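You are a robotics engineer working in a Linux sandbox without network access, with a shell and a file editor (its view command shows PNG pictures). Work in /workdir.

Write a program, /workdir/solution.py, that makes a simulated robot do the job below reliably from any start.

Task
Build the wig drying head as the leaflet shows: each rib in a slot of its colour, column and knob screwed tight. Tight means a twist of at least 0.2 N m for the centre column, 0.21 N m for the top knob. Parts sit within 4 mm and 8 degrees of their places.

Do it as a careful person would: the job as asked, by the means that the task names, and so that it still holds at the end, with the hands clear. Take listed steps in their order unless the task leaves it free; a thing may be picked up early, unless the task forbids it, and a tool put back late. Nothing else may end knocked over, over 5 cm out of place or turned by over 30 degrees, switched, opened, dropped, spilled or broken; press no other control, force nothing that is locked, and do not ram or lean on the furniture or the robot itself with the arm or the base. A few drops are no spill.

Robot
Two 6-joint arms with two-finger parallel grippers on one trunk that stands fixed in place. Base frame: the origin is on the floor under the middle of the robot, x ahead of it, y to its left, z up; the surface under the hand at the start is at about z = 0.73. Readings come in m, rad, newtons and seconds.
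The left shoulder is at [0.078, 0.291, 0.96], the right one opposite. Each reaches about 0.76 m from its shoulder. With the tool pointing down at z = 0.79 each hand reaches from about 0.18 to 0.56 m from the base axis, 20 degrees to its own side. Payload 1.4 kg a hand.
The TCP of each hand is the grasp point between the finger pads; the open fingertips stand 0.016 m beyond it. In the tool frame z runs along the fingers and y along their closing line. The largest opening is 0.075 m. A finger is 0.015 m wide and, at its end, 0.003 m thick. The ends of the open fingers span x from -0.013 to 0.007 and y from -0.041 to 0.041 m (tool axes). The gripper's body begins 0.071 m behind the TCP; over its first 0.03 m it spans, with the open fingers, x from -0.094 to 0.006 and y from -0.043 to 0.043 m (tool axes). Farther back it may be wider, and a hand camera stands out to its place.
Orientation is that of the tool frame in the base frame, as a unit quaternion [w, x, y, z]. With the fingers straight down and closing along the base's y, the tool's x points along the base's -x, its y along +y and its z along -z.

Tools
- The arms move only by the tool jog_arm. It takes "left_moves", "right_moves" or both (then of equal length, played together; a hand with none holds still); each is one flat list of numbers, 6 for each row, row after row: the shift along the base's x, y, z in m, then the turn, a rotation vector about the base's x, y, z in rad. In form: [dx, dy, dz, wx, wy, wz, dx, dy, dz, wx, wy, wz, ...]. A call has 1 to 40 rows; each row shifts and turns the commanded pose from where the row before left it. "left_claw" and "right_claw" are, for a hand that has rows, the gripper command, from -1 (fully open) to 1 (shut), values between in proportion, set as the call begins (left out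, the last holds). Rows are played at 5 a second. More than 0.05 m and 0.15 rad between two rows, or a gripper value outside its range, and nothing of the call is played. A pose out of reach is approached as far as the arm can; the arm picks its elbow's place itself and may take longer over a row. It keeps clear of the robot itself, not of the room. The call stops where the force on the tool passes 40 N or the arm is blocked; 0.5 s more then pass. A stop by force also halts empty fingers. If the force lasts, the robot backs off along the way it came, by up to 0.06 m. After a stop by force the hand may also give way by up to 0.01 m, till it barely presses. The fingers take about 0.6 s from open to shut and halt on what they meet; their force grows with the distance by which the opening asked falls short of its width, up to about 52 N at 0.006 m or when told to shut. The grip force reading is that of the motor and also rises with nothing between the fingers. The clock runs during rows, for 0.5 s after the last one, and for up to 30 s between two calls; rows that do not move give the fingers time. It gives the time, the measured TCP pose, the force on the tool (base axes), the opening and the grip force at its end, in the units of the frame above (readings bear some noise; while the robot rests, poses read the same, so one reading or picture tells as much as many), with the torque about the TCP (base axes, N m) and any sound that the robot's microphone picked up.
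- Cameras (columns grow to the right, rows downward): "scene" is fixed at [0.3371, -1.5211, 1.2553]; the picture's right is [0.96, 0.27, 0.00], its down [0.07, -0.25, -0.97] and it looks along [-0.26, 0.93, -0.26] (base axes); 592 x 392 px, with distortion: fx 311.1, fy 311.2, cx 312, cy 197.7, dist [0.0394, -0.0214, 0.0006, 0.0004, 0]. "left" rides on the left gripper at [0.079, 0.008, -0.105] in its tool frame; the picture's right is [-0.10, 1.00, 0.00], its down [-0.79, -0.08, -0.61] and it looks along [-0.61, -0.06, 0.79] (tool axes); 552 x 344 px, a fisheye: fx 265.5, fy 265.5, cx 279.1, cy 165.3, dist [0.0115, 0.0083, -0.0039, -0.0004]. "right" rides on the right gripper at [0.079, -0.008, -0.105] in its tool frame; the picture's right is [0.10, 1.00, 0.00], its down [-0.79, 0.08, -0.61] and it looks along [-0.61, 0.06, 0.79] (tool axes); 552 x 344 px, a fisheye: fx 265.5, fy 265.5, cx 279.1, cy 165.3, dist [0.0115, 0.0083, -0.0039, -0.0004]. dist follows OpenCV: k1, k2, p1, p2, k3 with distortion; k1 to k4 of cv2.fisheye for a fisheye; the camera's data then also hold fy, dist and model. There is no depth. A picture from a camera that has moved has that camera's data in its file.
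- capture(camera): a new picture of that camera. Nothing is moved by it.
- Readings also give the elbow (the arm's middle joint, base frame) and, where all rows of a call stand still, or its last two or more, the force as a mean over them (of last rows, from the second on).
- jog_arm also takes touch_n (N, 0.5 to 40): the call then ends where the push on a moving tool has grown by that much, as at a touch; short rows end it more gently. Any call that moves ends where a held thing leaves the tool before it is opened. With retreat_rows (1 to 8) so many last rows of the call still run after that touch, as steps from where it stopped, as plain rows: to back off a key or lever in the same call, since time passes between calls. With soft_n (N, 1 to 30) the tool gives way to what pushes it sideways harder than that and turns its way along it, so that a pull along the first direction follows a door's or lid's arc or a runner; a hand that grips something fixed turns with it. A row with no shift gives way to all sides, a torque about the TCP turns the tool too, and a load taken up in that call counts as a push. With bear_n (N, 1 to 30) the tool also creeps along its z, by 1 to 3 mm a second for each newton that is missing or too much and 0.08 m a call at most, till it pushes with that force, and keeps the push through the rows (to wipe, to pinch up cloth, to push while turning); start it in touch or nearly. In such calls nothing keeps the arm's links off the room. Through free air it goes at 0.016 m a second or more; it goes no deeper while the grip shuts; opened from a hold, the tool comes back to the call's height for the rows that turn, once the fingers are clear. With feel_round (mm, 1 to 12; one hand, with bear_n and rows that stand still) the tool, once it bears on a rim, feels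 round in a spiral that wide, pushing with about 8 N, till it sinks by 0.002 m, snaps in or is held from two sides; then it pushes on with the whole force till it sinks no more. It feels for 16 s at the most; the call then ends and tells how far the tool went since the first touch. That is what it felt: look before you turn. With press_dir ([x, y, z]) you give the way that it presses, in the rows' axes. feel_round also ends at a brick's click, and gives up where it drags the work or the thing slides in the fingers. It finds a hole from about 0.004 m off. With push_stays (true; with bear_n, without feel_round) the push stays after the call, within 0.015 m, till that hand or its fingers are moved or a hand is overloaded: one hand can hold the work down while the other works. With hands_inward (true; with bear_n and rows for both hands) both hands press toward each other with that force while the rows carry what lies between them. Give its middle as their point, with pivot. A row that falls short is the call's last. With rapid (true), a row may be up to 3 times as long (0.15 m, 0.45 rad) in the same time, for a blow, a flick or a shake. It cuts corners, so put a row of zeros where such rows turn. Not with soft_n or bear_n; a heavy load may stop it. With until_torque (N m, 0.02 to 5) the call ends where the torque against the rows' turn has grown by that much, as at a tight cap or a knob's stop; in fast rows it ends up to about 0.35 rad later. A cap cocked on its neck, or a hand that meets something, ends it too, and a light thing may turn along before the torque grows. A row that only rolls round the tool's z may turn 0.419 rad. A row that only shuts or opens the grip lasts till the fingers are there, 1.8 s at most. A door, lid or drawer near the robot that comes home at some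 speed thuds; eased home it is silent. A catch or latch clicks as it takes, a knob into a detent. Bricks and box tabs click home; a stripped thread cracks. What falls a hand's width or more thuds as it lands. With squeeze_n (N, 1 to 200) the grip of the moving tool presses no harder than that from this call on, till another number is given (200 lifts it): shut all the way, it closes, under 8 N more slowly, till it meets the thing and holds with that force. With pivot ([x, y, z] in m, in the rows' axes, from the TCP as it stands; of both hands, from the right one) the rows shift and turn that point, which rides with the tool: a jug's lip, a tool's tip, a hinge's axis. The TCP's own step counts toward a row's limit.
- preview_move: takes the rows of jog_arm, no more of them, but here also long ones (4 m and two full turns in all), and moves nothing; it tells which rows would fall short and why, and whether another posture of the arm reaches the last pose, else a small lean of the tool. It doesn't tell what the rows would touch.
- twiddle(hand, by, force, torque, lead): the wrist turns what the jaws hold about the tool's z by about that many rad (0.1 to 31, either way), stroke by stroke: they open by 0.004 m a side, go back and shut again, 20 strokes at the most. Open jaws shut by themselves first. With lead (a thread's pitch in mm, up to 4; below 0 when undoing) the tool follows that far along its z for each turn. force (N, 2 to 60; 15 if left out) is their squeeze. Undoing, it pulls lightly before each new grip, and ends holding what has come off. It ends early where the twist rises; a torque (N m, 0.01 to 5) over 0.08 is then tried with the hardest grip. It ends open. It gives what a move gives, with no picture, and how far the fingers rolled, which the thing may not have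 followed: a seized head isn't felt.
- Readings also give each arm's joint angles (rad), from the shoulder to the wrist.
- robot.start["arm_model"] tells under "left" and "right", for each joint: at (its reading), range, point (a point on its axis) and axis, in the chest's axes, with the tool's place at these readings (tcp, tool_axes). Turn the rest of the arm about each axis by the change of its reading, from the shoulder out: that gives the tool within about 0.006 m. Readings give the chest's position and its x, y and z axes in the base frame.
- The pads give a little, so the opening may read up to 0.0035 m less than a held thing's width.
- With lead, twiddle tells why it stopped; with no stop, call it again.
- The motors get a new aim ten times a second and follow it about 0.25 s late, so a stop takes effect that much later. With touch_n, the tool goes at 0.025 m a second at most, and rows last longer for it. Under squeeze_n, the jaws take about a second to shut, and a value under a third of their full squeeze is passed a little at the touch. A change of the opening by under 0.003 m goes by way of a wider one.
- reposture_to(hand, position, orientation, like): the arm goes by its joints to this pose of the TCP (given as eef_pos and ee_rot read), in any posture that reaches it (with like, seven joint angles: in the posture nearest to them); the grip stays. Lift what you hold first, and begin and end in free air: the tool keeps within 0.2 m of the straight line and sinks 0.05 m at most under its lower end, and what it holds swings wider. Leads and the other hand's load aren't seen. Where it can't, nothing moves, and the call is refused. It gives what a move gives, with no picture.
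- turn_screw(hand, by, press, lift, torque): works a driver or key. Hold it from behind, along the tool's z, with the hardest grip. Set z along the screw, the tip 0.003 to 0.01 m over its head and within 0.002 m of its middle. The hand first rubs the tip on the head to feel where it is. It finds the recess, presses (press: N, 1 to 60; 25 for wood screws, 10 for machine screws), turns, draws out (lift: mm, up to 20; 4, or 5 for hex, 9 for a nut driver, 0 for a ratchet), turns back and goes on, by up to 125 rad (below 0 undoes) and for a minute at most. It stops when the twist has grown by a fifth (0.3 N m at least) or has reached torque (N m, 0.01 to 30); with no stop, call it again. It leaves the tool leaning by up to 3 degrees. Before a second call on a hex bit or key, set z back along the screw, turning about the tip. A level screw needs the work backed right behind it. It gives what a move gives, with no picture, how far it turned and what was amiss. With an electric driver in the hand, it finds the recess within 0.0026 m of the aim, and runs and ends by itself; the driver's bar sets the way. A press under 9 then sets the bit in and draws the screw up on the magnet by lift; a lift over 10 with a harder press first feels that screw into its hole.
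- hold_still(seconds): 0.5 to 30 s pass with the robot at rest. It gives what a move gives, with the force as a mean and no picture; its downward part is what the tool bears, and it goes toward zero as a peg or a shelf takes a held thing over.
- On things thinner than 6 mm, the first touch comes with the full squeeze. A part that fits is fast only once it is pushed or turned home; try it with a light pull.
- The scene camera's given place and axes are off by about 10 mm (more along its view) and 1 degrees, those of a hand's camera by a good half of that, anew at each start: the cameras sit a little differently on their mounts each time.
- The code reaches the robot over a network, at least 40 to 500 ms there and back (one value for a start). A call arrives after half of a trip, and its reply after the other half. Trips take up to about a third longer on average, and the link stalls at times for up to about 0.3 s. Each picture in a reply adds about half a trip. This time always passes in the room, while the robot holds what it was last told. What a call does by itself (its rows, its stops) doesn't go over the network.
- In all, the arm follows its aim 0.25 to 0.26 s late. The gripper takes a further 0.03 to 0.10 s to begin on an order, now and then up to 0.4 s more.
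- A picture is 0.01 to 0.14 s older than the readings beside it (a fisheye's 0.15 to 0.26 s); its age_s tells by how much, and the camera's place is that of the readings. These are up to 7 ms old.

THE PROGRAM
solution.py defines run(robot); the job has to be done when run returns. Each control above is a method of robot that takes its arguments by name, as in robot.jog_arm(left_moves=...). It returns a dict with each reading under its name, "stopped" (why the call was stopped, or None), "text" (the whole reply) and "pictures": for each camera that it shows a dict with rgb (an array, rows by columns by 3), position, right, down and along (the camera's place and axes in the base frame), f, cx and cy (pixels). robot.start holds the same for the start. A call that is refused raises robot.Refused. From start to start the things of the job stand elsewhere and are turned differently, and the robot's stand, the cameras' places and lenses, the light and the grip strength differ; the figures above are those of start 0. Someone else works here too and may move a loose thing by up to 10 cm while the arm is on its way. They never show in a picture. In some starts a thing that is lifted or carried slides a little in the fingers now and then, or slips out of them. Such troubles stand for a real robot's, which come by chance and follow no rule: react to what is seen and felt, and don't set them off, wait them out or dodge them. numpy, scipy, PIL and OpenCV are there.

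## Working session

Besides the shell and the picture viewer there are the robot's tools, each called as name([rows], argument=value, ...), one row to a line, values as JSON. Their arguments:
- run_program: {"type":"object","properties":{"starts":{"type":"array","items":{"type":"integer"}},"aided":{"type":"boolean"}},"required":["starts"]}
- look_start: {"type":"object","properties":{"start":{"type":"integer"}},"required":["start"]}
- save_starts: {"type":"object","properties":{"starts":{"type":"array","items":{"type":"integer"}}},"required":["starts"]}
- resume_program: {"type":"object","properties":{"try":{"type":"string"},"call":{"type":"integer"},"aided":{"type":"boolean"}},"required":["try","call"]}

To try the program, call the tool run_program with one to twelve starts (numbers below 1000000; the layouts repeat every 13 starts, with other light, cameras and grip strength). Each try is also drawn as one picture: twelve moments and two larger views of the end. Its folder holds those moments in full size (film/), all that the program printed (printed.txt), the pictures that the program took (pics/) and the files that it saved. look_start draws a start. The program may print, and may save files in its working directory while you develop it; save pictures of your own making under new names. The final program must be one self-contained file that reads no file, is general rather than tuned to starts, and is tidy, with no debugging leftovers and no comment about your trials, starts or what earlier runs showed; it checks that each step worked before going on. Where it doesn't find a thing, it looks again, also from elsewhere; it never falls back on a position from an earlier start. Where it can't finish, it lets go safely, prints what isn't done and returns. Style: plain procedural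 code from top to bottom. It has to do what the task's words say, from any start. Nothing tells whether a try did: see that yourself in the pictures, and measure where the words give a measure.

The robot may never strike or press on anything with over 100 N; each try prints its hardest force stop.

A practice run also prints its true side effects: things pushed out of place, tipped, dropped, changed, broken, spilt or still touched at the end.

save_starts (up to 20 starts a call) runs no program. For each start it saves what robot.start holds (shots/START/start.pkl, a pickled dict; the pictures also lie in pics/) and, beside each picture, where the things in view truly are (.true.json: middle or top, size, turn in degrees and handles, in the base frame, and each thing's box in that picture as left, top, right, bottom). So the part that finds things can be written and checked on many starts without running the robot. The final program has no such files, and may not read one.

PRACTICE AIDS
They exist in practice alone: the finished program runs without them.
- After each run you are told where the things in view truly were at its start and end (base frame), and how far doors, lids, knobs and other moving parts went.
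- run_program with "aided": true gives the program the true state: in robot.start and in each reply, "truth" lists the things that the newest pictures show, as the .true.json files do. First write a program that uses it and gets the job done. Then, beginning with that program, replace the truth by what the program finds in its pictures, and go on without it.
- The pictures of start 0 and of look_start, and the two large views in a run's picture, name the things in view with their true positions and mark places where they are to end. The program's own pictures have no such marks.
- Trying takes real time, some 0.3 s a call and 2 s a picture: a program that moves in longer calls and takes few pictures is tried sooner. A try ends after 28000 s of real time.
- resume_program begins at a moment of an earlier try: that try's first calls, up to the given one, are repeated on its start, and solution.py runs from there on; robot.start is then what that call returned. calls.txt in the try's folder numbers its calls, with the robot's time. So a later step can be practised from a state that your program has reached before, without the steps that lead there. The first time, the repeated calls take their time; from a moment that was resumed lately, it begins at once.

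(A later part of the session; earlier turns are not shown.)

run_program(starts=[120,121,122,127,128,129,132,133,134,135,136,137], aided=true)

```text
start 120: the program ran to its end; ended at 1372 s after 620 calls; force stops 0; side effects: none; picture: runs/037_start120/film.png
truly, at the start (base frame, m): iron foot middle [0.47, 0.065, 0.786], turned -55.0 degrees; drip dish middle [0.254, 0.158, 0.739], turned -55.0 degrees; neck sleeve middle [0.279, 0.298, 0.75], turned -91.0 degrees; slotted hub middle [0.497, -0.158, 0.743], turned -67.0 degrees; narrow rib middle [0.395, 0.33, 0.8], turned 5.0 degrees; medium rib middle [0.391, 0.421, 0.8], turned 5.0 degrees; wide rib middle [0.4, 0.376, 0.8], turned 5.0 degrees; medium rib middle [0.404, 0.286, 0.8], turned 5.0 degrees; narrow rib middle [0.693, -0.122, 0.8], turned 47.0 degrees; medium rib middle [0.663, -0.088, 0.8], turned 47.0 degrees; wide rib middle [0.766, -0.176, 0.8], turned 47.0 degrees; medium rib middle [0.73, -0.149, 0.8], turned 47.0 degrees; crown ring middle [0.603, -0.322, 0.736], turned -51.0 degrees; centre column middle [0.507, -0.323, 0.791], turned -80.0 degrees; top knob middle [0.257, 0.357, 0.739], turned -33.0 degrees; rib holder middle [0.401, 0.354, 0.739], turned -85.0 degrees
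truly, at the end (base frame, m): iron foot middle [0.325, 0.036, 0.786], turned -68.0 degrees; drip dish middle [0.324, 0.036, 0.755], turned 128.0 degrees; neck sleeve middle [0.324, 0.036, 0.784], turned -163.0 degrees; slotted hub middle [0.324, 0.036, 0.817], turned -72.0 degrees; narrow rib middle [0.338, -0.008, 0.868], turned -72.0 degrees; medium rib middle [0.301, -0.01, 0.868], turned -117.0 degrees; wide rib middle [0.377, 0.053, 0.868], turned 18.0 degrees; medium rib middle [0.369, 0.013, 0.868], turned -27.0 degrees; narrow rib middle [0.311, 0.079, 0.868], turned 108.0 degrees; medium rib middle [0.347, 0.081, 0.868], turned 63.0 degrees; wide rib middle [0.271, 0.019, 0.868], turned -162.0 degrees; medium rib middle [0.279, 0.059, 0.868], turned 153.0 degrees; crown ring middle [0.324, 0.036, 0.935], turned -20.0 degrees; centre column middle [0.325, 0.036, 0.891], turned -46.0 degrees; top knob middle [0.325, 0.036, 0.95], turned -170.0 degrees; rib holder middle [0.401, 0.354, 0.739], turned -85.0 degrees
72 the sleeve is not where it was
210 the column is tight: 0.32 N m
608 the knob is tight: 0.32 N m
616 misplaced []
620 ALL DONE clock 1372

start 121: the program ran to its end; ended at 1256 s after 720 calls; force stops 0; side effects: none; picture: runs/037_start121/film.png
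truly, at the start (base frame, m): iron foot middle [0.47, 0.065, 0.786], turned -55.0 degrees; drip dish middle [0.254, 0.158, 0.739], turned -55.0 degrees; neck sleeve middle [0.254, 0.333, 0.75], turned -79.0 degrees; slotted hub middle [0.494, -0.153, 0.743], turned -80.0 degrees; narrow rib middle [0.368, 0.333, 0.8], turned 14.0 degrees; medium rib middle [0.351, 0.422, 0.8], turned 14.0 degrees; wide rib middle [0.367, 0.379, 0.8], turned 14.0 degrees; medium rib middle [0.384, 0.291, 0.8], turned 14.0 degrees; narrow rib middle [0.701, -0.089, 0.8], turned 17.0 degrees; medium rib middle [0.692, -0.045, 0.8], turned 17.0 degrees; wide rib middle [0.737, -0.172, 0.8], turned 17.0 degrees; medium rib middle [0.719, -0.131, 0.8], turned 17.0 degrees; crown ring middle [0.636, -0.301, 0.736], turned -73.0 degrees; centre column middle [0.506, -0.274, 0.791], turned -20.0 degrees; top knob middle [0.223, 0.397, 0.739], turned -20.0 degrees; rib holder middle [0.37, 0.357, 0.739], turned -76.0 degrees
truly, at the end (base frame, m): iron foot middle [0.328, 0.036, 0.786], turned -68.0 degrees; drip dish middle [0.327, 0.037, 0.755], turned -157.0 degrees; slotted hub middle [0.328, 0.036, 0.817], turned -72.0 degrees; narrow rib middle [0.342, -0.007, 0.868], turned -72.0 degrees; medium rib middle [0.373, 0.014, 0.868], turned -27.0 degrees; wide rib middle [0.381, 0.054, 0.868], turned 18.0 degrees; medium rib middle [0.305, -0.009, 0.868], turned -117.0 degrees; narrow rib middle [0.313, 0.08, 0.868], turned 108.0 degrees; medium rib middle [0.283, 0.059, 0.868], turned 152.0 degrees; wide rib middle [0.275, 0.019, 0.868], turned -161.0 degrees; medium rib middle [0.351, 0.081, 0.868], turned 63.0 degrees; crown ring middle [0.328, 0.035, 0.935], turned -107.0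 degrees; centre column middle [0.328, 0.036, 0.891], turned -4.0 degrees; top knob middle [0.328, 0.036, 0.95], turned 160.0 degrees; rib holder middle [0.37, 0.357, 0.739], turned -76.0 degrees
82 the sleeve is not where it was
220 the column is tight: 0.33 N m
708 the knob is tight: 0.31 N m
716 misplaced []
720 ALL DONE clock 1256

start 122: the program ran to its end; ended at 1599 s after 860 calls; force stops 0; side effects: none; picture: runs/037_start122/film.png
truly, at the start (base frame, m): iron foot middle [0.474, 0.033, 0.786], turned -73.0 degrees; drip dish middle [0.254, 0.158, 0.739], turned -55.0 degrees; neck sleeve middle [0.247, 0.286, 0.75], turned -45.0 degrees; slotted hub middle [0.481, -0.171, 0.743], turned -55.0 degrees; narrow rib middle [0.373, 0.326, 0.8], turned 9.0 degrees; medium rib middle [0.364, 0.416, 0.8], turned 9.0 degrees; wide rib middle [0.376, 0.372, 0.8], turned 9.0 degrees; medium rib middle [0.385, 0.282, 0.8], turned 9.0 degrees; narrow rib middle [0.687, -0.088, 0.8], turned 16.0 degrees; medium rib middle [0.679, -0.044, 0.8], turned 16.0 degrees; wide rib middle [0.721, -0.172, 0.8], turned 16.0 degrees; medium rib middle [0.704, -0.13, 0.8], turned 16.0 degrees; crown ring middle [0.648, -0.334, 0.736], turned -70.0 degrees; centre column middle [0.506, -0.3, 0.791], turned -46.0 degrees; top knob middle [0.223, 0.408, 0.739], turned -30.0 degrees; rib holder middle [0.377, 0.349, 0.739], turned -81.0 degrees
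truly, at the end (base frame, m): iron foot middle [0.325, 0.044, 0.786], turned -68.0 degrees; drip dish middle [0.324, 0.045, 0.755], turned -153.0 degrees; slotted hub middle [0.325, 0.044, 0.817], turned -70.0 degrees; narrow rib middle [0.34, 0.0, 0.868], turned -70.0 degrees; medium rib middle [0.304, -0.002, 0.868], turned -116.0 degrees; wide rib middle [0.378, 0.062, 0.868], turned 19.0 degrees; medium rib middle [0.371, 0.022, 0.868], turned -25.0 degrees; narrow rib middle [0.31, 0.087, 0.868], turned 109.0 degrees; medium rib middle [0.279, 0.066, 0.868], turned 154.0 degrees; wide rib middle [0.273, 0.025, 0.868], turned -162.0 degrees; medium rib middle [0.347, 0.089, 0.868], turned 64.0 degrees; crown ring middle [0.325, 0.044, 0.935], turned -45.0 degrees; centre column middle [0.325, 0.044, 0.891], turned 8.0 degrees; top knob middle [0.325, 0.044, 0.95], turned 49.0 degrees; rib holder middle [0.377, 0.349, 0.739], turned -81.0 degrees
240 the sleeve is not where it was
430 the column is tight: 0.32 N m
848 the knob is tight: 0.31 N m
856 misplaced []
860 ALL DONE clock 1599

start 127: the program ran to its end; ended at 1293 s after 620 calls; force stops 0; side effects: none; picture: runs/037_start127/film.png
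truly, at the start (base frame, m): iron foot middle [0.453, 0.036, 0.786], turned -83.0 degrees; drip dish middle [0.252, 0.173, 0.739], turned -58.0 degrees; neck sleeve middle [0.25, 0.314, 0.75], turned -83.0 degrees; slotted hub middle [0.481, -0.171, 0.743], turned -55.0 degrees; narrow rib middle [0.401, 0.302, 0.8], turned 30.0 degrees; medium rib middle [0.36, 0.383, 0.8], turned 30.0 degrees; wide rib middle [0.387, 0.346, 0.8], turned 30.0 degrees; medium rib middle [0.428, 0.266, 0.8], turned 30.0 degrees; narrow rib middle [0.664, -0.126, 0.8], turned 2.0 degrees; medium rib middle [0.668, -0.081, 0.8], turned 2.0 degrees; wide rib middle [0.676, -0.216, 0.8], turned 2.0 degrees; medium rib middle [0.67, -0.171, 0.8], turned 2.0 degrees; crown ring middle [0.67, -0.338, 0.736], turned -34.0 degrees; centre column middle [0.511, -0.334, 0.791], turned -36.0 degrees; top knob middle [0.248, 0.416, 0.739], turned -53.0 degrees; rib holder middle [0.397, 0.326, 0.739], turned -60.0 degrees
truly, at the end (base frame, m): iron foot middle [0.317, 0.037, 0.786], turned -70.0 degrees; drip dish middle [0.316, 0.039, 0.755], turned 66.0 degrees; slotted hub middle [0.317, 0.037, 0.817], turned -73.0 degrees; narrow rib middle [0.33, -0.006, 0.868], turned -73.0 degrees; medium rib middle [0.293, -0.007, 0.868], turned -118.0 degrees; wide rib middle [0.264, 0.021, 0.868], turned -164.0 degrees; medium rib middle [0.362, 0.014, 0.868], turned -28.0 degrees; narrow rib middle [0.303, 0.081, 0.868], turned 107.0 degrees; medium rib middle [0.272, 0.061, 0.868], turned 152.0 degrees; wide rib middle [0.37, 0.053, 0.868], turned 17.0 degrees; medium rib middle [0.341, 0.082, 0.868], turned 62.0 degrees; crown ring middle [0.318, 0.038, 0.935], turned -7.0 degrees; centre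 column middle [0.317, 0.037, 0.891], turned -1.0 degrees; top knob middle [0.317, 0.037, 0.95], turned 41.0 degrees; rib holder middle [0.397, 0.326, 0.739], turned -60.0 degrees
73 the sleeve is not where it was
110 the hub is not where it was
222 the column is tight: 0.32 N m
608 the knob is tight: 0.31 N m
616 misplaced []
620 ALL DONE clock 1293

start 128: the program ran to its end; ended at 1300 s after 609 calls; force stops 0; side effects: none; picture: runs/037_start128/film.png
truly, at the start (base frame, m): iron foot middle [0.474, 0.071, 0.786], turned -71.0 degrees; drip dish middle [0.254, 0.158, 0.739], turned -55.0 degrees; neck sleeve middle [0.28, 0.295, 0.75], turned -69.0 degrees; slotted hub middle [0.477, -0.155, 0.743], turned -66.0 degrees; narrow rib middle [0.393, 0.334, 0.8], turned 9.0 degrees; medium rib middle [0.383, 0.424, 0.8], turned 9.0 degrees; wide rib middle [0.396, 0.38, 0.8], turned 9.0 degrees; medium rib middle [0.405, 0.29, 0.8], turned 9.0 degrees; narrow rib middle [0.662, -0.151, 0.8], turned 57.0 degrees; medium rib middle [0.627, -0.122, 0.8], turned 57.0 degrees; wide rib middle [0.743, -0.191, 0.8], turned 57.0 degrees; medium rib middle [0.703, -0.171, 0.8], turned 57.0 degrees; crown ring middle [0.601, -0.309, 0.736], turned -63.0 degrees; centre column middle [0.52, -0.34, 0.791], turned -22.0 degrees; top knob middle [0.259, 0.396, 0.739], turned -69.0 degrees; rib holder middle [0.397, 0.358, 0.739], turned -81.0 degrees
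truly, at the end (base frame, m): iron foot middle [0.314, 0.045, 0.786], turned -68.0 degrees; drip dish middle [0.313, 0.046, 0.755], turned -21.0 degrees; slotted hub middle [0.314, 0.045, 0.817], turned -70.0 degrees; narrow rib middle [0.33, 0.002, 0.868], turned -70.0 degrees; medium rib middle [0.36, 0.023, 0.868], turned -25.0 degrees; wide rib middle [0.366, 0.064, 0.868], turned 20.0 degrees; medium rib middle [0.293, -0.001, 0.868], turned -115.0 degrees; narrow rib middle [0.298, 0.088, 0.868], turned 110.0 degrees; medium rib middle [0.335, 0.091, 0.868], turned 65.0 degrees; wide rib middle [0.262, 0.026, 0.868], turned -160.0 degrees; medium rib middle [0.268, 0.066, 0.868], turned 155.0 degrees; crown ring middle [0.315, 0.044, 0.935], turned -20.0 degrees; centre column middle [0.314, 0.044, 0.891], turned 31.0 degrees; top knob middle [0.314, 0.044, 0.95], turned 147.0 degrees; rib holder middle [0.397, 0.358, 0.739], turned -81.0 degrees
197 the column is tight: 0.31 N m
597 the knob is tight: 0.35 N m
605 misplaced []
609 ALL DONE clock 1300

start 129: the program ran to its end; ended at 1288 s after 654 calls; force stops 0; side effects: none; picture: runs/037_start129/film.png
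truly, at the start (base frame, m): iron foot middle [0.471, 0.046, 0.786], turned -61.0 degrees; drip dish middle [0.254, 0.166, 0.739], turned -84.0 degrees; neck sleeve middle [0.203, 0.28, 0.75], turned -56.0 degrees; slotted hub middle [0.481, -0.171, 0.743], turned -55.0 degrees; narrow rib middle [0.366, 0.315, 0.8], turned 46.0 degrees; medium rib middle [0.305, 0.381, 0.8], turned 46.0 degrees; wide rib middle [0.341, 0.354, 0.8], turned 46.0 degrees; medium rib middle [0.402, 0.287, 0.8], turned 46.0 degrees; narrow rib middle [0.641, -0.111, 0.8], turned 19.0 degrees; medium rib middle [0.631, -0.067, 0.8], turned 19.0 degrees; wide rib middle [0.68, -0.193, 0.8], turned 19.0 degrees; medium rib middle [0.661, -0.152, 0.8], turned 19.0 degrees; crown ring middle [0.702, -0.321, 0.736], turned -90.0 degrees; centre column middle [0.514, -0.342, 0.791], turned -39.0 degrees; top knob middle [0.215, 0.45, 0.739], turned -21.0 degrees; rib holder middle [0.356, 0.336, 0.739], turned -44.0 degrees
truly, at the end (base frame, m): iron foot middle [0.318, 0.038, 0.786], turned -71.0 degrees; drip dish middle [0.317, 0.039, 0.755], turned 25.0 degrees; slotted hub middle [0.318, 0.038, 0.817], turned -75.0 degrees; narrow rib middle [0.33, -0.006, 0.868], turned -74.0 degrees; medium rib middle [0.293, -0.006, 0.868], turned -120.0 degrees; wide rib middle [0.372, 0.053, 0.868], turned 15.0 degrees; medium rib middle [0.362, 0.013, 0.868], turned -29.0 degrees; narrow rib middle [0.306, 0.083, 0.868], turned 105.0 degrees; medium rib middle [0.343, 0.082, 0.868], turned 60.0 degrees; wide rib middle [0.264, 0.023, 0.868], turned -165.0 degrees; medium rib middle [0.274, 0.063, 0.868], turned 150.0 degrees; crown ring middle [0.318, 0.039, 0.935], turned -48.0 degrees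; centre column middle [0.318, 0.038, 0.891], turned 8.0 degrees; top knob middle [0.318, 0.038, 0.95], turned 40.0 degrees; rib holder middle [0.356, 0.337, 0.739], turned -44.0 degrees
224 the column is tight: 0.33 N m
642 the knob is tight: 0.33 N m
650 misplaced []
654 ALL DONE clock 1288

start 132: the program ran to its end; ended at 1265 s after 671 calls; force stops 0; side effects: none; picture: runs/037_start132/film.png
truly, at the start (base frame, m): iron foot middle [0.483, 0.034, 0.786], turned -93.0 degrees; drip dish middle [0.254, 0.158, 0.739], turned -55.0 degrees; neck sleeve middle [0.2, 0.288, 0.75], turned -57.0 degrees; slotted hub middle [0.473, -0.158, 0.743], turned -56.0 degrees; narrow rib middle [0.365, 0.289, 0.8], turned 27.0 degrees; medium rib middle [0.329, 0.372, 0.8], turned 27.0 degrees; wide rib middle [0.353, 0.334, 0.8], turned 27.0 degrees; medium rib middle [0.389, 0.251, 0.8], turned 27.0 degrees; narrow rib middle [0.653, -0.11, 0.8], turned 42.0 degrees; medium rib middle [0.626, -0.073, 0.8], turned 42.0 degrees; wide rib middle [0.721, -0.17, 0.8], turned 42.0 degrees; medium rib middle [0.687, -0.14, 0.8], turned 42.0 degrees; crown ring middle [0.714, -0.309, 0.736], turned -24.0 degrees; centre column middle [0.542, -0.311, 0.791], turned -22.0 degrees; top knob middle [0.273, 0.465, 0.739], turned -85.0 degrees; rib holder middle [0.362, 0.313, 0.739], turned -63.0 degrees
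truly, at the end (base frame, m): iron foot middle [0.324, 0.036, 0.786], turned -70.0 degrees; drip dish middle [0.324, 0.037, 0.755], turned 86.0 degrees; slotted hub middle [0.324, 0.036, 0.817], turned -72.0 degrees; narrow rib middle [0.339, -0.007, 0.868], turned -72.0 degrees; medium rib middle [0.37, 0.013, 0.868], turned -27.0 degrees; wide rib middle [0.378, 0.053, 0.868], turned 18.0 degrees; medium rib middle [0.301, -0.009, 0.868], turned -118.0 degrees; narrow rib middle [0.311, 0.08, 0.868], turned 107.0 degrees; medium rib middle [0.348, 0.082, 0.868], turned 62.0 degrees; wide rib middle [0.27, 0.024, 0.868], turned -162.0 degrees; medium rib middle [0.28, 0.06, 0.868], turned 153.0 degrees; crown ring middle [0.325, 0.037, 0.935], turned 6.0 degrees; centre column middle [0.324, 0.036, 0.891], turned 44.0 degrees; top knob middle [0.324, 0.036, 0.95], turned 112.0 degrees; rib holder middle [0.362, 0.313, 0.739], turned -63.0 degrees
246 the column is tight: 0.32 N m
659 the knob is tight: 0.33 N m
667 misplaced []
671 ALL DONE clock 1265

start 133: the program ran to its end; ended at 1293 s after 613 calls; force stops 0; side effects: none; picture: runs/037_start133/film.png
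truly, at the start (base frame, m): iron foot middle [0.47, 0.065, 0.786], turned -55.0 degrees; drip dish middle [0.254, 0.158, 0.739], turned -55.0 degrees; neck sleeve middle [0.279, 0.298, 0.75], turned -91.0 degrees; slotted hub middle [0.497, -0.158, 0.743], turned -67.0 degrees; narrow rib middle [0.395, 0.33, 0.8], turned 5.0 degrees; medium rib middle [0.391, 0.421, 0.8], turned 5.0 degrees; wide rib middle [0.4, 0.376, 0.8], turned 5.0 degrees; medium rib middle [0.404, 0.286, 0.8], turned 5.0 degrees; narrow rib middle [0.693, -0.122, 0.8], turned 47.0 degrees; medium rib middle [0.663, -0.088, 0.8], turned 47.0 degrees; wide rib middle [0.766, -0.176, 0.8], turned 47.0 degrees; medium rib middle [0.73, -0.149, 0.8], turned 47.0 degrees; crown ring middle [0.603, -0.322, 0.736], turned -51.0 degrees; centre column middle [0.507, -0.323, 0.791], turned -80.0 degrees; top knob middle [0.257, 0.357, 0.739], turned -33.0 degrees; rib holder middle [0.401, 0.354, 0.739], turned -85.0 degrees
truly, at the end (base frame, m): iron foot middle [0.329, 0.031, 0.786], turned -68.0 degrees; drip dish middle [0.328, 0.033, 0.755], turned 113.0 degrees; slotted hub middle [0.329, 0.031, 0.817], turned -71.0 degrees; narrow rib middle [0.345, -0.012, 0.868], turned -70.0 degrees; medium rib middle [0.307, -0.015, 0.868], turned -116.0 degrees; wide rib middle [0.382, 0.05, 0.868], turned 19.0 degrees; medium rib middle [0.375, 0.01, 0.868], turned -25.0 degrees; narrow rib middle [0.314, 0.074, 0.868], turned 110.0 degrees; medium rib middle [0.351, 0.077, 0.868], turned 65.0 degrees; wide rib middle [0.277, 0.013, 0.868], turned -161.0 degrees; medium rib middle [0.284, 0.053, 0.868], turned 154.0 degrees; crown ring middle [0.33, 0.032, 0.935], turned 26.0 degrees; centre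 column middle [0.329, 0.031, 0.891], turned -43.0 degrees; top knob middle [0.329, 0.031, 0.95], turned 76.0 degrees; rib holder middle [0.401, 0.353, 0.739], turned -85.0 degrees
21 the foot is not where it was
211 the column is tight: 0.32 N m
601 the knob is tight: 0.32 N m
609 misplaced []
613 ALL DONE clock 1293

start 134: the program ran to its end; ended at 1343 s after 666 calls; force stops 0; side effects: none; picture: runs/037_start134/film.png
truly, at the start (base frame, m): iron foot middle [0.47, 0.065, 0.786], turned -55.0 degrees; drip dish middle [0.254, 0.158, 0.739], turned -55.0 degrees; neck sleeve middle [0.254, 0.333, 0.75], turned -79.0 degrees; slotted hub middle [0.494, -0.153, 0.743], turned -80.0 degrees; narrow rib middle [0.368, 0.333, 0.8], turned 14.0 degrees; medium rib middle [0.351, 0.422, 0.8], turned 14.0 degrees; wide rib middle [0.367, 0.379, 0.8], turned 14.0 degrees; medium rib middle [0.384, 0.291, 0.8], turned 14.0 degrees; narrow rib middle [0.701, -0.089, 0.8], turned 17.0 degrees; medium rib middle [0.692, -0.045, 0.8], turned 17.0 degrees; wide rib middle [0.737, -0.172, 0.8], turned 17.0 degrees; medium rib middle [0.719, -0.131, 0.8], turned 17.0 degrees; crown ring middle [0.636, -0.301, 0.736], turned -73.0 degrees; centre column middle [0.506, -0.274, 0.791], turned -20.0 degrees; top knob middle [0.223, 0.397, 0.739], turned -20.0 degrees; rib holder middle [0.37, 0.357, 0.739], turned -76.0 degrees
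truly, at the end (base frame, m): iron foot middle [0.327, 0.041, 0.786], turned -69.0 degrees; drip dish middle [0.326, 0.043, 0.755], turned -156.0 degrees; slotted hub middle [0.327, 0.041, 0.817], turned -72.0 degrees; narrow rib middle [0.341, -0.003, 0.868], turned -72.0 degrees; medium rib middle [0.372, 0.018, 0.868], turned -26.0 degrees; wide rib middle [0.379, 0.058, 0.868], turned 18.0 degrees; medium rib middle [0.304, -0.004, 0.868], turned -117.0 degrees; narrow rib middle [0.313, 0.085, 0.868], turned 108.0 degrees; medium rib middle [0.282, 0.064, 0.868], turned 153.0 degrees; wide rib middle [0.274, 0.024, 0.868], turned -163.0 degrees; medium rib middle [0.349, 0.086, 0.868], turned 63.0 degrees; crown ring middle [0.328, 0.041, 0.935], turned -44.0 degrees; centre column middle [0.327, 0.041, 0.891], turned 14.0 degrees; top knob middle [0.327, 0.041, 0.95], turned -150.0 degrees; rib holder middle [0.37, 0.357, 0.739], turned -76.0 degrees
214 the column is tight: 0.32 N m
581 the knob does not go in
654 the knob is tight: 0.31 N m
662 misplaced ['sleeve']
666 ALL DONE clock 1343

start 135: the program ran to its end; ended at 1149 s after 593 calls; force stops 0; side effects: none; picture: runs/037_start135/film.png
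truly, at the start (base frame, m): iron foot middle [0.474, 0.033, 0.786], turned -73.0 degrees; drip dish middle [0.254, 0.158, 0.739], turned -55.0 degrees; neck sleeve middle [0.247, 0.286, 0.75], turned -45.0 degrees; slotted hub middle [0.481, -0.171, 0.743], turned -55.0 degrees; narrow rib middle [0.373, 0.326, 0.8], turned 9.0 degrees; medium rib middle [0.364, 0.416, 0.8], turned 9.0 degrees; wide rib middle [0.376, 0.372, 0.8], turned 9.0 degrees; medium rib middle [0.385, 0.282, 0.8], turned 9.0 degrees; narrow rib middle [0.687, -0.088, 0.8], turned 16.0 degrees; medium rib middle [0.679, -0.044, 0.8], turned 16.0 degrees; wide rib middle [0.721, -0.172, 0.8], turned 16.0 degrees; medium rib middle [0.704, -0.13, 0.8], turned 16.0 degrees; crown ring middle [0.648, -0.334, 0.736], turned -70.0 degrees; centre column middle [0.506, -0.3, 0.791], turned -46.0 degrees; top knob middle [0.223, 0.408, 0.739], turned -30.0 degrees; rib holder middle [0.377, 0.349, 0.739], turned -81.0 degrees
truly, at the end (base frame, m): iron foot middle [0.33, 0.044, 0.786], turned -67.0 degrees; drip dish middle [0.33, 0.044, 0.755], turned -136.0 degrees; slotted hub middle [0.33, 0.044, 0.817], turned -70.0 degrees; narrow rib middle [0.346, 0.001, 0.868], turned -70.0 degrees; medium rib middle [0.309, -0.002, 0.868], turned -115.0 degrees; wide rib middle [0.383, 0.064, 0.868], turned 20.0 degrees; medium rib middle [0.376, 0.023, 0.868], turned -26.0 degrees; narrow rib middle [0.314, 0.087, 0.868], turned 110.0 degrees; medium rib middle [0.284, 0.065, 0.868], turned 155.0 degrees; wide rib middle [0.278, 0.025, 0.868], turned -160.0 degrees; medium rib middle [0.351, 0.091, 0.868], turned 65.0 degrees; crown ring middle [0.331, 0.044, 0.935], turned -46.0 degrees;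 centre column middle [0.33, 0.044, 0.891], turned -10.0 degrees; top knob middle [0.33, 0.044, 0.95], turned -174.0 degrees; rib holder middle [0.377, 0.349, 0.739], turned -81.0 degrees
201 the column is tight: 0.31 N m
581 the knob is tight: 0.33 N m
589 misplaced []
593 ALL DONE clock 1149

start 136: the program ran to its end; ended at 1199 s after 632 calls; force stops 0; side effects: none; picture: runs/037_start136/film.png
truly, at the start (base frame, m): iron foot middle [0.457, 0.05, 0.786], turned -90.0 degrees; drip dish middle [0.254, 0.158, 0.739], turned -55.0 degrees; neck sleeve middle [0.232, 0.325, 0.75], turned -22.0 degrees; slotted hub middle [0.474, -0.139, 0.743], turned -91.0 degrees; narrow rib middle [0.418, 0.256, 0.8], turned 68.0 degrees; medium rib middle [0.337, 0.294, 0.8], turned 68.0 degrees; wide rib middle [0.38, 0.282, 0.8], turned 68.0 degrees; medium rib middle [0.462, 0.244, 0.8], turned 68.0 degrees; narrow rib middle [0.702, -0.096, 0.8], turned 14.0 degrees; medium rib middle [0.696, -0.051, 0.8], turned 14.0 degrees; wide rib middle [0.734, -0.181, 0.8], turned 14.0 degrees; medium rib middle [0.718, -0.138, 0.8], turned 14.0 degrees; crown ring middle [0.682, -0.328, 0.736], turned -21.0 degrees; centre column middle [0.544, -0.334, 0.791], turned -69.0 degrees; top knob middle [0.264, 0.423, 0.739], turned -55.0 degrees; rib holder middle [0.4, 0.272, 0.739], turned -22.0 degrees
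truly, at the end (base frame, m): iron foot middle [0.308, 0.022, 0.786], turned -69.0 degrees; drip dish middle [0.308, 0.022, 0.755], turned -119.0 degrees; slotted hub middle [0.308, 0.022, 0.817], turned -72.0 degrees; narrow rib middle [0.322, -0.022, 0.868], turned -72.0 degrees; medium rib middle [0.353, -0.001, 0.868], turned -27.0 degrees; wide rib middle [0.361, 0.039, 0.868], turned 18.0 degrees; medium rib middle [0.285, -0.023, 0.868], turned -118.0 degrees; narrow rib middle [0.294, 0.065, 0.868], turned 108.0 degrees; medium rib middle [0.331, 0.067, 0.868], turned 62.0 degrees; wide rib middle [0.254, 0.005, 0.868], turned -162.0 degrees; medium rib middle [0.263, 0.045, 0.868], turned 153.0 degrees; crown ring middle [0.309, 0.023, 0.935], turned 34.0 degrees; centre column middle [0.308, 0.022, 0.891], turned -17.0 degrees; top knob middle [0.308, 0.022, 0.95], turned 177.0 degrees; rib holder middle [0.4, 0.272, 0.739], turned -22.0 degrees
205 the column is tight: 0.36 N m
620 the knob is tight: 0.33 N m
628 misplaced []
632 ALL DONE clock 1199

start 137: the program ran to its end; ended at 1221 s after 632 calls; force stops 0; side effects: none; picture: runs/037_start137/film.png
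truly, at the start (base frame, m): iron foot middle [0.47, 0.065, 0.786], turned -55.0 degrees; drip dish middle [0.254, 0.158, 0.739], turned -55.0 degrees; neck sleeve middle [0.235, 0.344, 0.75], turned -20.0 degrees; slotted hub middle [0.48, -0.16, 0.743], turned -55.0 degrees; narrow rib middle [0.412, 0.28, 0.8], turned 64.0 degrees; medium rib middle [0.333, 0.324, 0.8], turned 64.0 degrees; wide rib middle [0.376, 0.309, 0.8], turned 64.0 degrees; medium rib middle [0.454, 0.264, 0.8], turned 64.0 degrees; narrow rib middle [0.669, -0.119, 0.8], turned 34.0 degrees; medium rib middle [0.648, -0.079, 0.8], turned 34.0 degrees; wide rib middle [0.728, -0.188, 0.8], turned 34.0 degrees; medium rib middle [0.699, -0.153, 0.8], turned 34.0 degrees; crown ring middle [0.637, -0.344, 0.736], turned -63.0 degrees; centre column middle [0.549, -0.32, 0.791], turned -67.0 degrees; top knob middle [0.297, 0.431, 0.739], turned -86.0 degrees; rib holder middle [0.395, 0.297, 0.739], turned -26.0 degrees
truly, at the end (base frame, m): iron foot middle [0.323, 0.041, 0.786], turned -69.0 degrees; drip dish middle [0.322, 0.043, 0.755], turned -155.0 degrees; slotted hub middle [0.322, 0.041, 0.817], turned -71.0 degrees; narrow rib middle [0.337, -0.002, 0.868], turned -71.0 degrees; medium rib middle [0.368, 0.019, 0.868], turned -26.0 degrees; wide rib middle [0.376, 0.059, 0.868], turned 19.0 degrees; medium rib middle [0.3, -0.004, 0.868], turned -117.0 degrees; narrow rib middle [0.308, 0.085, 0.868], turned 109.0 degrees; medium rib middle [0.345, 0.087, 0.868], turned 63.0 degrees; wide rib middle [0.27, 0.024, 0.868], turned -162.0 degrees; medium rib middle [0.277, 0.064, 0.868], turned 154.0 degrees; crown ring middle [0.323, 0.042, 0.935], turned 3.0 degrees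; centre column middle [0.323, 0.041, 0.891], turned -17.0 degrees; top knob middle [0.323, 0.041, 0.95], turned 117.0 degrees; rib holder middle [0.395, 0.297, 0.739], turned -26.0 degrees
205 the column is tight: 0.32 N m
620 the knob is tight: 0.31 N m
628 misplaced []
632 ALL DONE clock 1221
```

```bash
cd /workdir; python3 ins.py 37; cat ins.py; cat lg.sh lg2.sh lg3.sh
```

```text
120 - l:dish l:slee r:hub r:colu l:pink l:purp l:yell l:purp l:purp l:pink l:purp l:yell r:crow l:knob(2@522)
121 S l:dish l:slee r:hub r:colu l:pink l:purp l:yell(2@337) l:purp l:purp l:purp l:yell l:pink r:crow l:knob(2@576)
122 S l:dish l:slee r:hub r:colu l:purp l:pink l:yell l:purp l:purp l:purp l:yell l:pink r:crow l:knob
127 - l:dish l:slee r:hub r:colu(2@162) l:purp l:yell l:purp r:pink l:purp l:yell l:pink(3@442) l:purp r:crow l:knob
128 - l:dish l:slee r:hub r:colu l:pink l:purp l:yell(2@309) l:purp l:purp l:purp(2@409) l:yell l:pink r:crow l:knob
129 S l:dish l:slee r:hub r:colu l:pink l:purp l:purp l:yell l:purp l:yell l:pink l:purp r:crow l:knob
132 S l:dish l:slee r:hub r:colu l:pink l:purp l:yell l:purp l:purp l:yell l:pink l:purp r:crow l:knob
133 - l:dish l:slee r:hub r:colu(2@151) l:pink l:purp l:yell l:purp l:purp l:pink l:purp l:yell r:crow l:knob(2@527)
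134 - l:dish l:slee r:hub r:colu l:pink l:purp l:yell l:purp l:purp l:purp l:yell l:pink r:crow l:knob[X@525] l:knob
135 - r:dish l:slee r:hub r:colu l:purp l:pink l:yell l:purp l:purp l:purp l:yell l:pink r:crow l:knob
136 S l:dish l:slee r:hub r:colu l:purp l:pink l:yell l:purp l:purp l:yell l:pink l:purp r:crow l:knob
137 S l:dish l:slee r:hub r:colu l:pink l:purp(2@278) l:yell l:purp l:purp l:yell l:pink l:purp r:crow l:knob
"""ins.py run: one line per thread_in: outcome of each attempt"""
import sys,glob,re
for d in sorted(glob.glob('/workdir/runs/%03d_*'%int(sys.argv[1]))):
    L=[l for l in open(d+'/log.txt') if re.match(r' *\d+ +\d+ ',l)]
    out=[];cur=None
    split=any(' want ' in l for l in L)
    for l in L:
        w=l.split()
        if w[2:4]==['>','thread_in']: cur=[w[0],w[4][0]+':'+w[5][:4],0,False]; out.append(cur)
        elif cur and w[2:4]==['>','push_home']: cur[2]+=1
        elif cur and w[2:4]==['>','check_seat']: cur[3]=True
    print(d[-3:],'S' if split else '-',' '.join('%s%s'%(c[1],('' if c[2]==1 else '(%d@%s)'%(c[2],c[0])) if c[3] else '[X@%s]'%c[0]) for c in out))
#!/bin/bash
# lg.sh run from to [width]
d=$(ls -d /workdir/runs/$(printf %03d ${1%%_*})_*$([[ $1 == *_* ]] && echo start${1##*_}) | head -1)
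grep -v "^  File\|^    [a-z~^]\|^$" $d/log.txt | awk -v a=$2 -v b=$3 '$1>=a && $1<=b' | sed -E 's/ \| (left|right) joints allow[^|]*//g; s/(left|right) joints allow[^|]*//; s/; (pu|ye|pi)[0-9]+\b//g; s/ +/ /g; s/jog_arm //' | cut -c1-${4:-170}
#!/bin/bash
# very compact log: lg2.sh run from to [width]
./lg.sh $1 $2 $3 400 | sed -E 's/; (hold|knob|crow|dish|slee|colu|foot) [0-9]+( e\[[^]]*\])?//g; s/fing [0-9]+; //; s/\.[0-9]* /  /g; s/\.[0-9]*\]/]/g; s/ +/ /g; s/\[ /[/g' | grep -v "> \(pick\|close_in\|watch\|install\|let_go\)" | cut -c1-${4:-100}
#!/bin/bash
./lg.sh $1 $2 $3 600 | grep -v "File\|standing\| want" | sed -E 's/; (hold|knob|crow|slee|colu|hub|purp|pink|yell|dish|foot) [0-9]+( e\[[^]]*\])?//g; s/fing [0-9]+; //; s/\.[0-9]* /  /g; s/\.[0-9]*\]/]/g; s/ +/ /g; s/\[ /[/g; s/hand out of reach, approached as far as the arm can//' | cut -c1-${4:-150}
```

View /workdir/runs/037_start134/film.png

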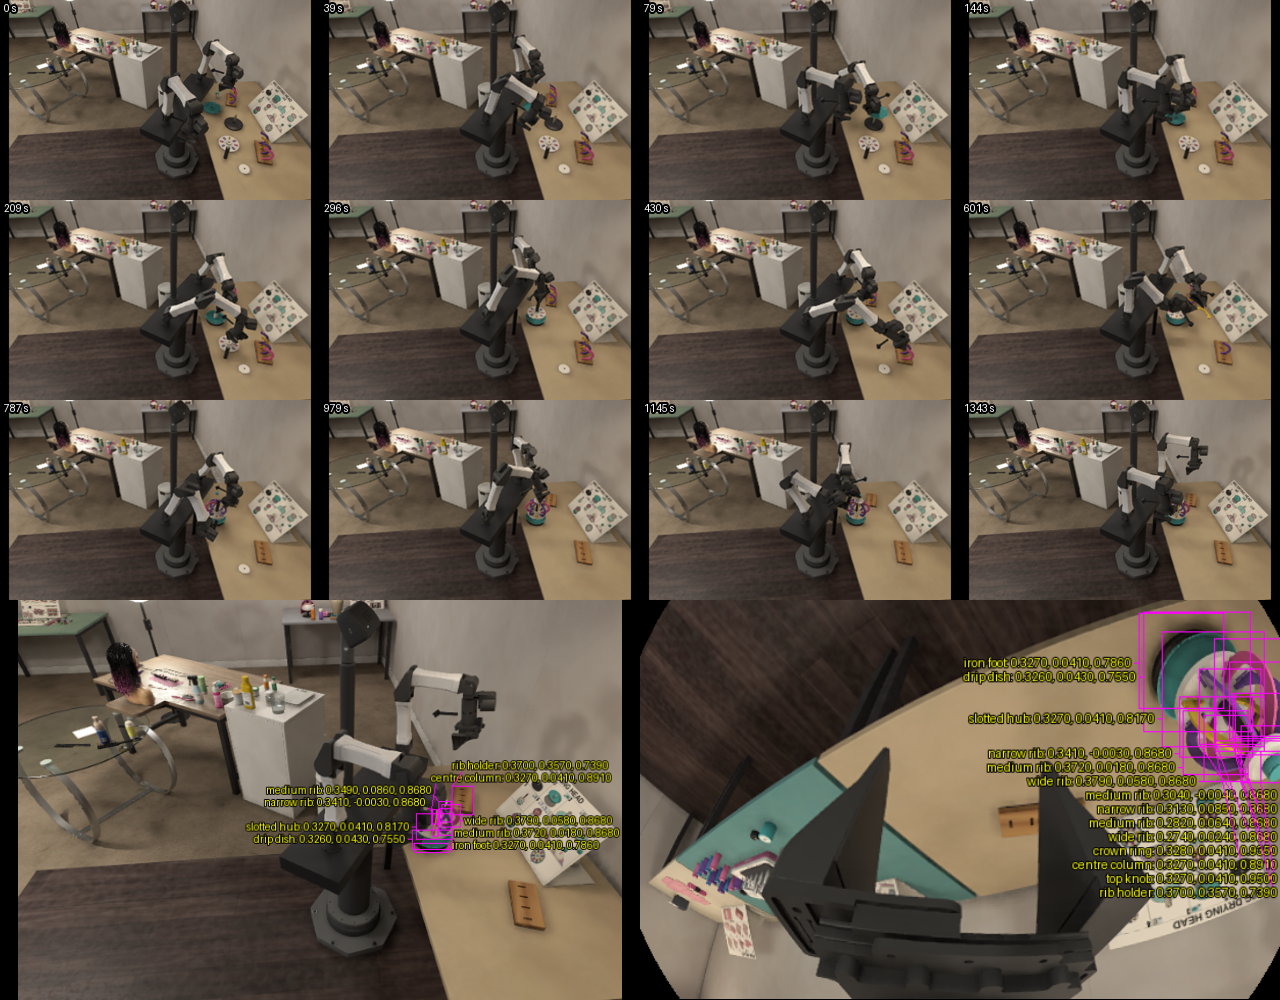

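```bash
cd /workdir && ./lg.sh 37_134 517 600 400 | sed -E 's/; (hold|dish|slee|foot|hub|purp|pink|yell) [0-9]+( e\[[^]]*\])?//g; s/fing [0-9]+; //' | cut -c1-150
```

```text
 517 1002 l 3 [216.4 394.4 773.1] F [ 1.8 0.5 -2.6] op 28.4 
 517 1002 > mount left knob
 517 1002 > rest right
 519 1004 r 9 [ 308.8 -315.3 1040.5] F [ 3.1 -0.5 2.1] op 75.0 
 521 1009 l 17 [329.8 37.1 993.9] F [ 1.4 -0.3 0.7] op 28.4 
 521 1009 > watch right knob
 523 1018 r 13 [ 293.8 -30.1 1039.4] F [3.3 0.5 1.9] op 75.0 
 524 1018 look r knob 95 e[-9 0 2]; crow 63 e[-9 -2 2]
 525 1018 look l knob 90 e[-8 -0 3]; crow 85 e[-8 -1 2]
 525 1018 > thread_in left knob
 526 1022 l 6 [332. 47.1 985.8] F [ 2.9 -1.7 1.1] op 28.4 
 527 1022 look r knob 92 e[-8 1 3]; crow 66 e[-8 -1 2]
 528 1022 look l knob 90 e[-8 -1 3]; crow 80 e[-8 -1 2]
 529 1031 l 35 [329.8 40.4 973. ] F [-0.1 2.6 3.5] op 28.0 
 529 1031 > push_home left knob
 529 1031 standing [-0.5 1.4 6.7] lean 1.2
 530 1032 l 1 [329.9 40.8 973.1] F [ 4.5 -0.4 4.1] op 27.9 
 530 1032 standing [-0.1 1.2 6.8] lean 1.1
 531 1032 look r knob 99 e[-8 -1 3]; crow 80 e[-8 -1 2]
 531 1032 standing [0.2 0.6 8.3] lean 0.9
 531 1032 > caught left
 532 1034 l 4 [331.8 40.3 983.4] F [ 0.2 0.6 -1.6] op 27.9 
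 532 1034 > lift_out left knob
 533 1035 l 1 [331.8 40.6 984.1] F [-2.4 1.3 -2.2] op 27.9 
 533 1035 standing [ 0.1 -1.4 19.4] lean 1.0
 534 1036 l 1 [333.3 40.3 989.2] F [-3.6 1.6 -1.1] op 27.9 
 535 1038 l 6 [336.4 43.5 981.6] F [ 3.6 -0.3 -0.4] op 27.9 
 536 1038 look r knob 87 e[-8 -1 3]; crow 84 e[-8 -1 2]
 537 1038 look l knob 92 e[-8 -0 3]; crow 83 e[-8 -1 2]
 538 1047 l 37 [329.8 40.8 973.1] F [ 5. -0.1 4.5] op 27.8 
 538 1047 > push_home left knob
 538 1047 standing [0.3 2.2 6.7] lean 2.0
 539 1048 l 2 [330.2 40.9 973.3] F [-3.5 0.2 -0.8] op 27.7 
 539 1048 standing [0.5 1.6 6.9] lean 1.6
 540 1048 look r knob 96 e[-8 -1 3]; crow 80 e[-8 -1 2]
 540 1048 standing [0.8 0.7 8.1] lean 1.4
 540 1048 > caught left
 541 1050 l 3 [331. 40.3 984.6] F [-0.5 -0.7 -2.8] op 27.8 
 541 1050 > lift_out left knob
 542 1051 l 1 [331.3 40.9 984. ] F [ 0.4 0.2 -0.9] op 27.8 
 542 1051 standing [ 0.9 -0.5 18.9] lean 1.4
 543 1052 l 1 [331. 40.9 986.4] F [-4.3 1.6 -2.4] op 27.8 
 544 1054 l 5 [326.3 41. 984.8] F [ 4.6 -1.1 1.9] op 27.8 
 545 1054 look r knob 96 e[-8 -2 3]; crow 80 e[-8 -2 2]
 546 1054 look l knob 81 e[-8 -1 3]; crow 89 e[-8 -2 2]
 547 1064 l 33 [331.1 41.5 972.7] F [-4.9 0.4 1.7] op 27.4 
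 547 1064 > push_home left knob
 547 1064 standing [ 2.4 -1.6 6.9] lean 0.6
 548 1065 l 2 [329.7 40.2 973. ] F [4.2 0.5 5.1] op 27.4 
 548 1065 standing [ 1.1 -0.1 7.1] lean 0.6
 549 1065 look r knob 96 e[-8 -0 2]; crow 81 e[-7 -2 2]
 549 1065 standing [ 1.7 -0.2 7.8] lean 0.5
 549 1065 > caught left
 550 1067 l 4 [330. 39.7 985.3] F [ 0. 0.1 -1.6] op 27.0 
 550 1067 > lift_out left knob
 551 1068 l 1 [330.1 39.9 984.9] F [-2.7 0.4 -1.5] op 27.0 
 551 1068 standing [ 1.6 -0.5 19.7] lean 0.7
 552 1069 l 1 [331.6 39.9 989.7] F [-5.9 1.2 -1.9] op 27.0 
 552 1069 > watch right knob
 554 1074 r 3 [ 322.7 -59.6 1022.4] F [-7. 1.7 -2.1] op 75.0 
 555 1076 l 6 [328.4 33.3 983.9] F [ 2.5 -1.8 1. ] op 27.0 
 556 1076 look r knob 93 e[-8 -0 3]; crow 70 e[-7 -2 2]
 557 1076 look l knob 84 e[-8 -0 3]; crow 85 e[-7 -2 2]
 558 1086 l 33 [328.8 39.4 975.8] F [ 1.8 -0.3 7. ] op 27.0 
 558 1086 > push_home left knob
 558 1086 standing [0.1 0.6 9.7] lean 0.7
 559 1087 l 1 [328.5 38.7 976.1] F [-4.2 2. 3.1] op 27.0 
 559 1087 standing [-0.4 1.2 10.1] lean 0.7
 560 1087 look r knob 95 e[-9 -0 3]; crow 78 e[-7 -2 2]
 560 1087 standing [-0.3 2. 11.8] lean 0.6
 560 1087 > caught left
 561 1089 l 4 [328.2 38.8 984.5] F [-0.7 0. -1.6] op 27.0 
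 561 1089 > lift_out left knob
 562 1090 l 1 [328.4 38.8 984.4] F [-0.9 1.1 -1.1] op 27.0 
 562 1090 standing [-0. 2. 20.2] lean 0.3
 563 1091 l 1 [328.3 38.5 985.5] F [-3. 0.5 -0.6] op 27.0 
 564 1093 l 6 [330.8 46.6 981.6] F [ 3.5 -0.9 -1.3] op 27.0 
 565 1093 look r knob 71 e[-8 0 3]; crow 81 e[-8 -2 2]
 566 1093 look l knob 85 e[-8 -1 3]; crow 77 e[-7 -2 2]
 567 1102 l 37 [329.9 40.1 972.5] F [-4.1 3.6 2.2] op 27.4 
 567 1102 > push_home left knob
 567 1102 standing [0. 1.6 7.6] lean 0.8
 568 1103 l 1 [330.1 40.5 972.6] F [0.3 1. 4. ] op 27.4 
 568 1103 standing [0.4 1.2 7.7] lean 0.6
 569 1103 look r knob 96 e[-9 -1 3]; crow 74 e[-8 -1 2]
 569 1103 standing [0.5 0.7 8.3] lean 0.6
 569 1103 > caught left
 570 1106 l 4 [330.7 40. 982.5] F [ 0. 0.5 -1.6] op 27.4 
 570 1106 > lift_out left knob
 571 1106 l 1 [330.9 40.3 982.5] F [ 0.2 -0.6 0.3] op 27.4 
 571 1106 standing [ 0.3 -0.1 18.2] lean 0.2
 572 1107 l 1 [331.2 41. 984.1] F [-4.1 1.6 -3.3] op 27.4 
 573 1109 l 6 [336.6 42. 981.6] F [ 3.4 -0.8 0.8] op 27.4 
 574 1109 look r knob 90 e[-8 -1 3]; crow 71 e[-8 -1 2]
 575 1109 look l knob 92 e[-8 -1 3]; crow 86 e[-8 -1 2]
 576 1119 l 35 [329.5 40.7 972.8] F [4.2 1.3 4.3] op 27.1 
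 576 1119 > push_home left knob
 576 1119 standing [0.5 2.3 6.8] lean 2.0
 577 1120 l 2 [329.9 40.7 973.1] F [1.9 0.7 1. ] op 27.3 
 577 1120 standing [0.6 1.6 7.1] lean 1.4
 578 1120 look r knob 94 e[-9 -1 2]; crow 75 e[-8 -2 2]
 578 1120 standing [0.9 0.9 8. ] lean 1.2
 578 1120 > caught left
 579 1122 l 3 [331. 40. 982.2] F [ 0.3 -1.1 -1.7] op 27.3 
 579 1122 > lift_out left knob
 580 1123 l 1 [331.1 40.5 981.7] F [ 0.5 0.4 -1.2] op 27.3 
 580 1123 standing [ 0.7 -0.3 16.6] lean 1.0
 581 1123 l 1 [329.8 40.8 982.5] F [-1.9 -0.2 -1.7] op 27.3 
 581 1123 the knob does not go in
 581 1123 File "solution.py", line 1857, in mount
 581 1123 > take_stock
 581 1123 > install knob
 581 1123 > mount left knob
 581 1123 > rest right
 583 1129 r 13 [ 311. -315.7 1044.6] F [ 1.8 1.4 -1.5] op 75.0 
 585 1137 l 36 [323.7 43.9 983. ] F [ 0.4 -0.6 1.5] op 27.3 
 585 1137 > watch right knob
 587 1145 r 13 [ 256.6 -135.8 1032.2] F [ 1.1 -1.5 1.7] op 75.0 
 588 1145 look r knob 73 e[-8 -4 2]; crow 76 e[-8 -2 2]
 589 1145 look l knob 95 e[-8 -2 3]; crow 62 e[-7 -2 2]
 589 1145 > thread_in left knob
 590 1150 l 7 [327.9 47.5 974.7] F [-1.8 3.2 -1.6] op 27.3 
 591 1150 look r knob 58 e[-8 -1 2]; crow 77 e[-7 -2 2]
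 592 1150 look l knob 95 e[-8 -2 2]; crow 91 e[-7 -2 2]
 593 1159 l 36 [324. 42.5 964.7] F [ 1.6 -2.6 5.8] op 27.3 
 593 1159 > push_home left knob
 593 1159 standing [ 3.3 -1. 7.5] lean 1.0
 594 1160 l 2 [325.5 43.8 964.1] F [-1.3 1.4 6.2] op 27.3 
 594 1160 standing [ 1.3 -0.8 7. ] lean 0.8
 595 1160 look r knob 83 e[-9 -2 2]; crow 77 e[-8 -2 2]
 595 1160 standing [ 1.1 -0.5 7.7] lean 0.8
 595 1160 > caught left
 596 1163 l 4 [325.9 44.6 965.9] F [ 0.8 -1.3 -8.2] op 27.3 
 597 1164 l 1 [325.4 43.8 965.3] F [ 1.6 -0.8 -0.6] op 27.2 
 598 1165 l 1 [324.9 44.8 965.1] F [ 0.2 1.8 -1.1] op 39.0 
 599 1166 l 3 [308.4 40.7 997.6] F [ 0.4 0.7 -1.7] op 39.0 
 599 1166 > check_seat right knob
 600 1166 look r knob 96 e[-8 -2 2]; crow 74 e[-8 -2 2]
 600 1166 standing [ 0.3 -0.5 7.8] lean 0.2
 600 1166 done 15 knob clock 1166 cpu 357 real 2635
 600 1166 > screw_home knob
```

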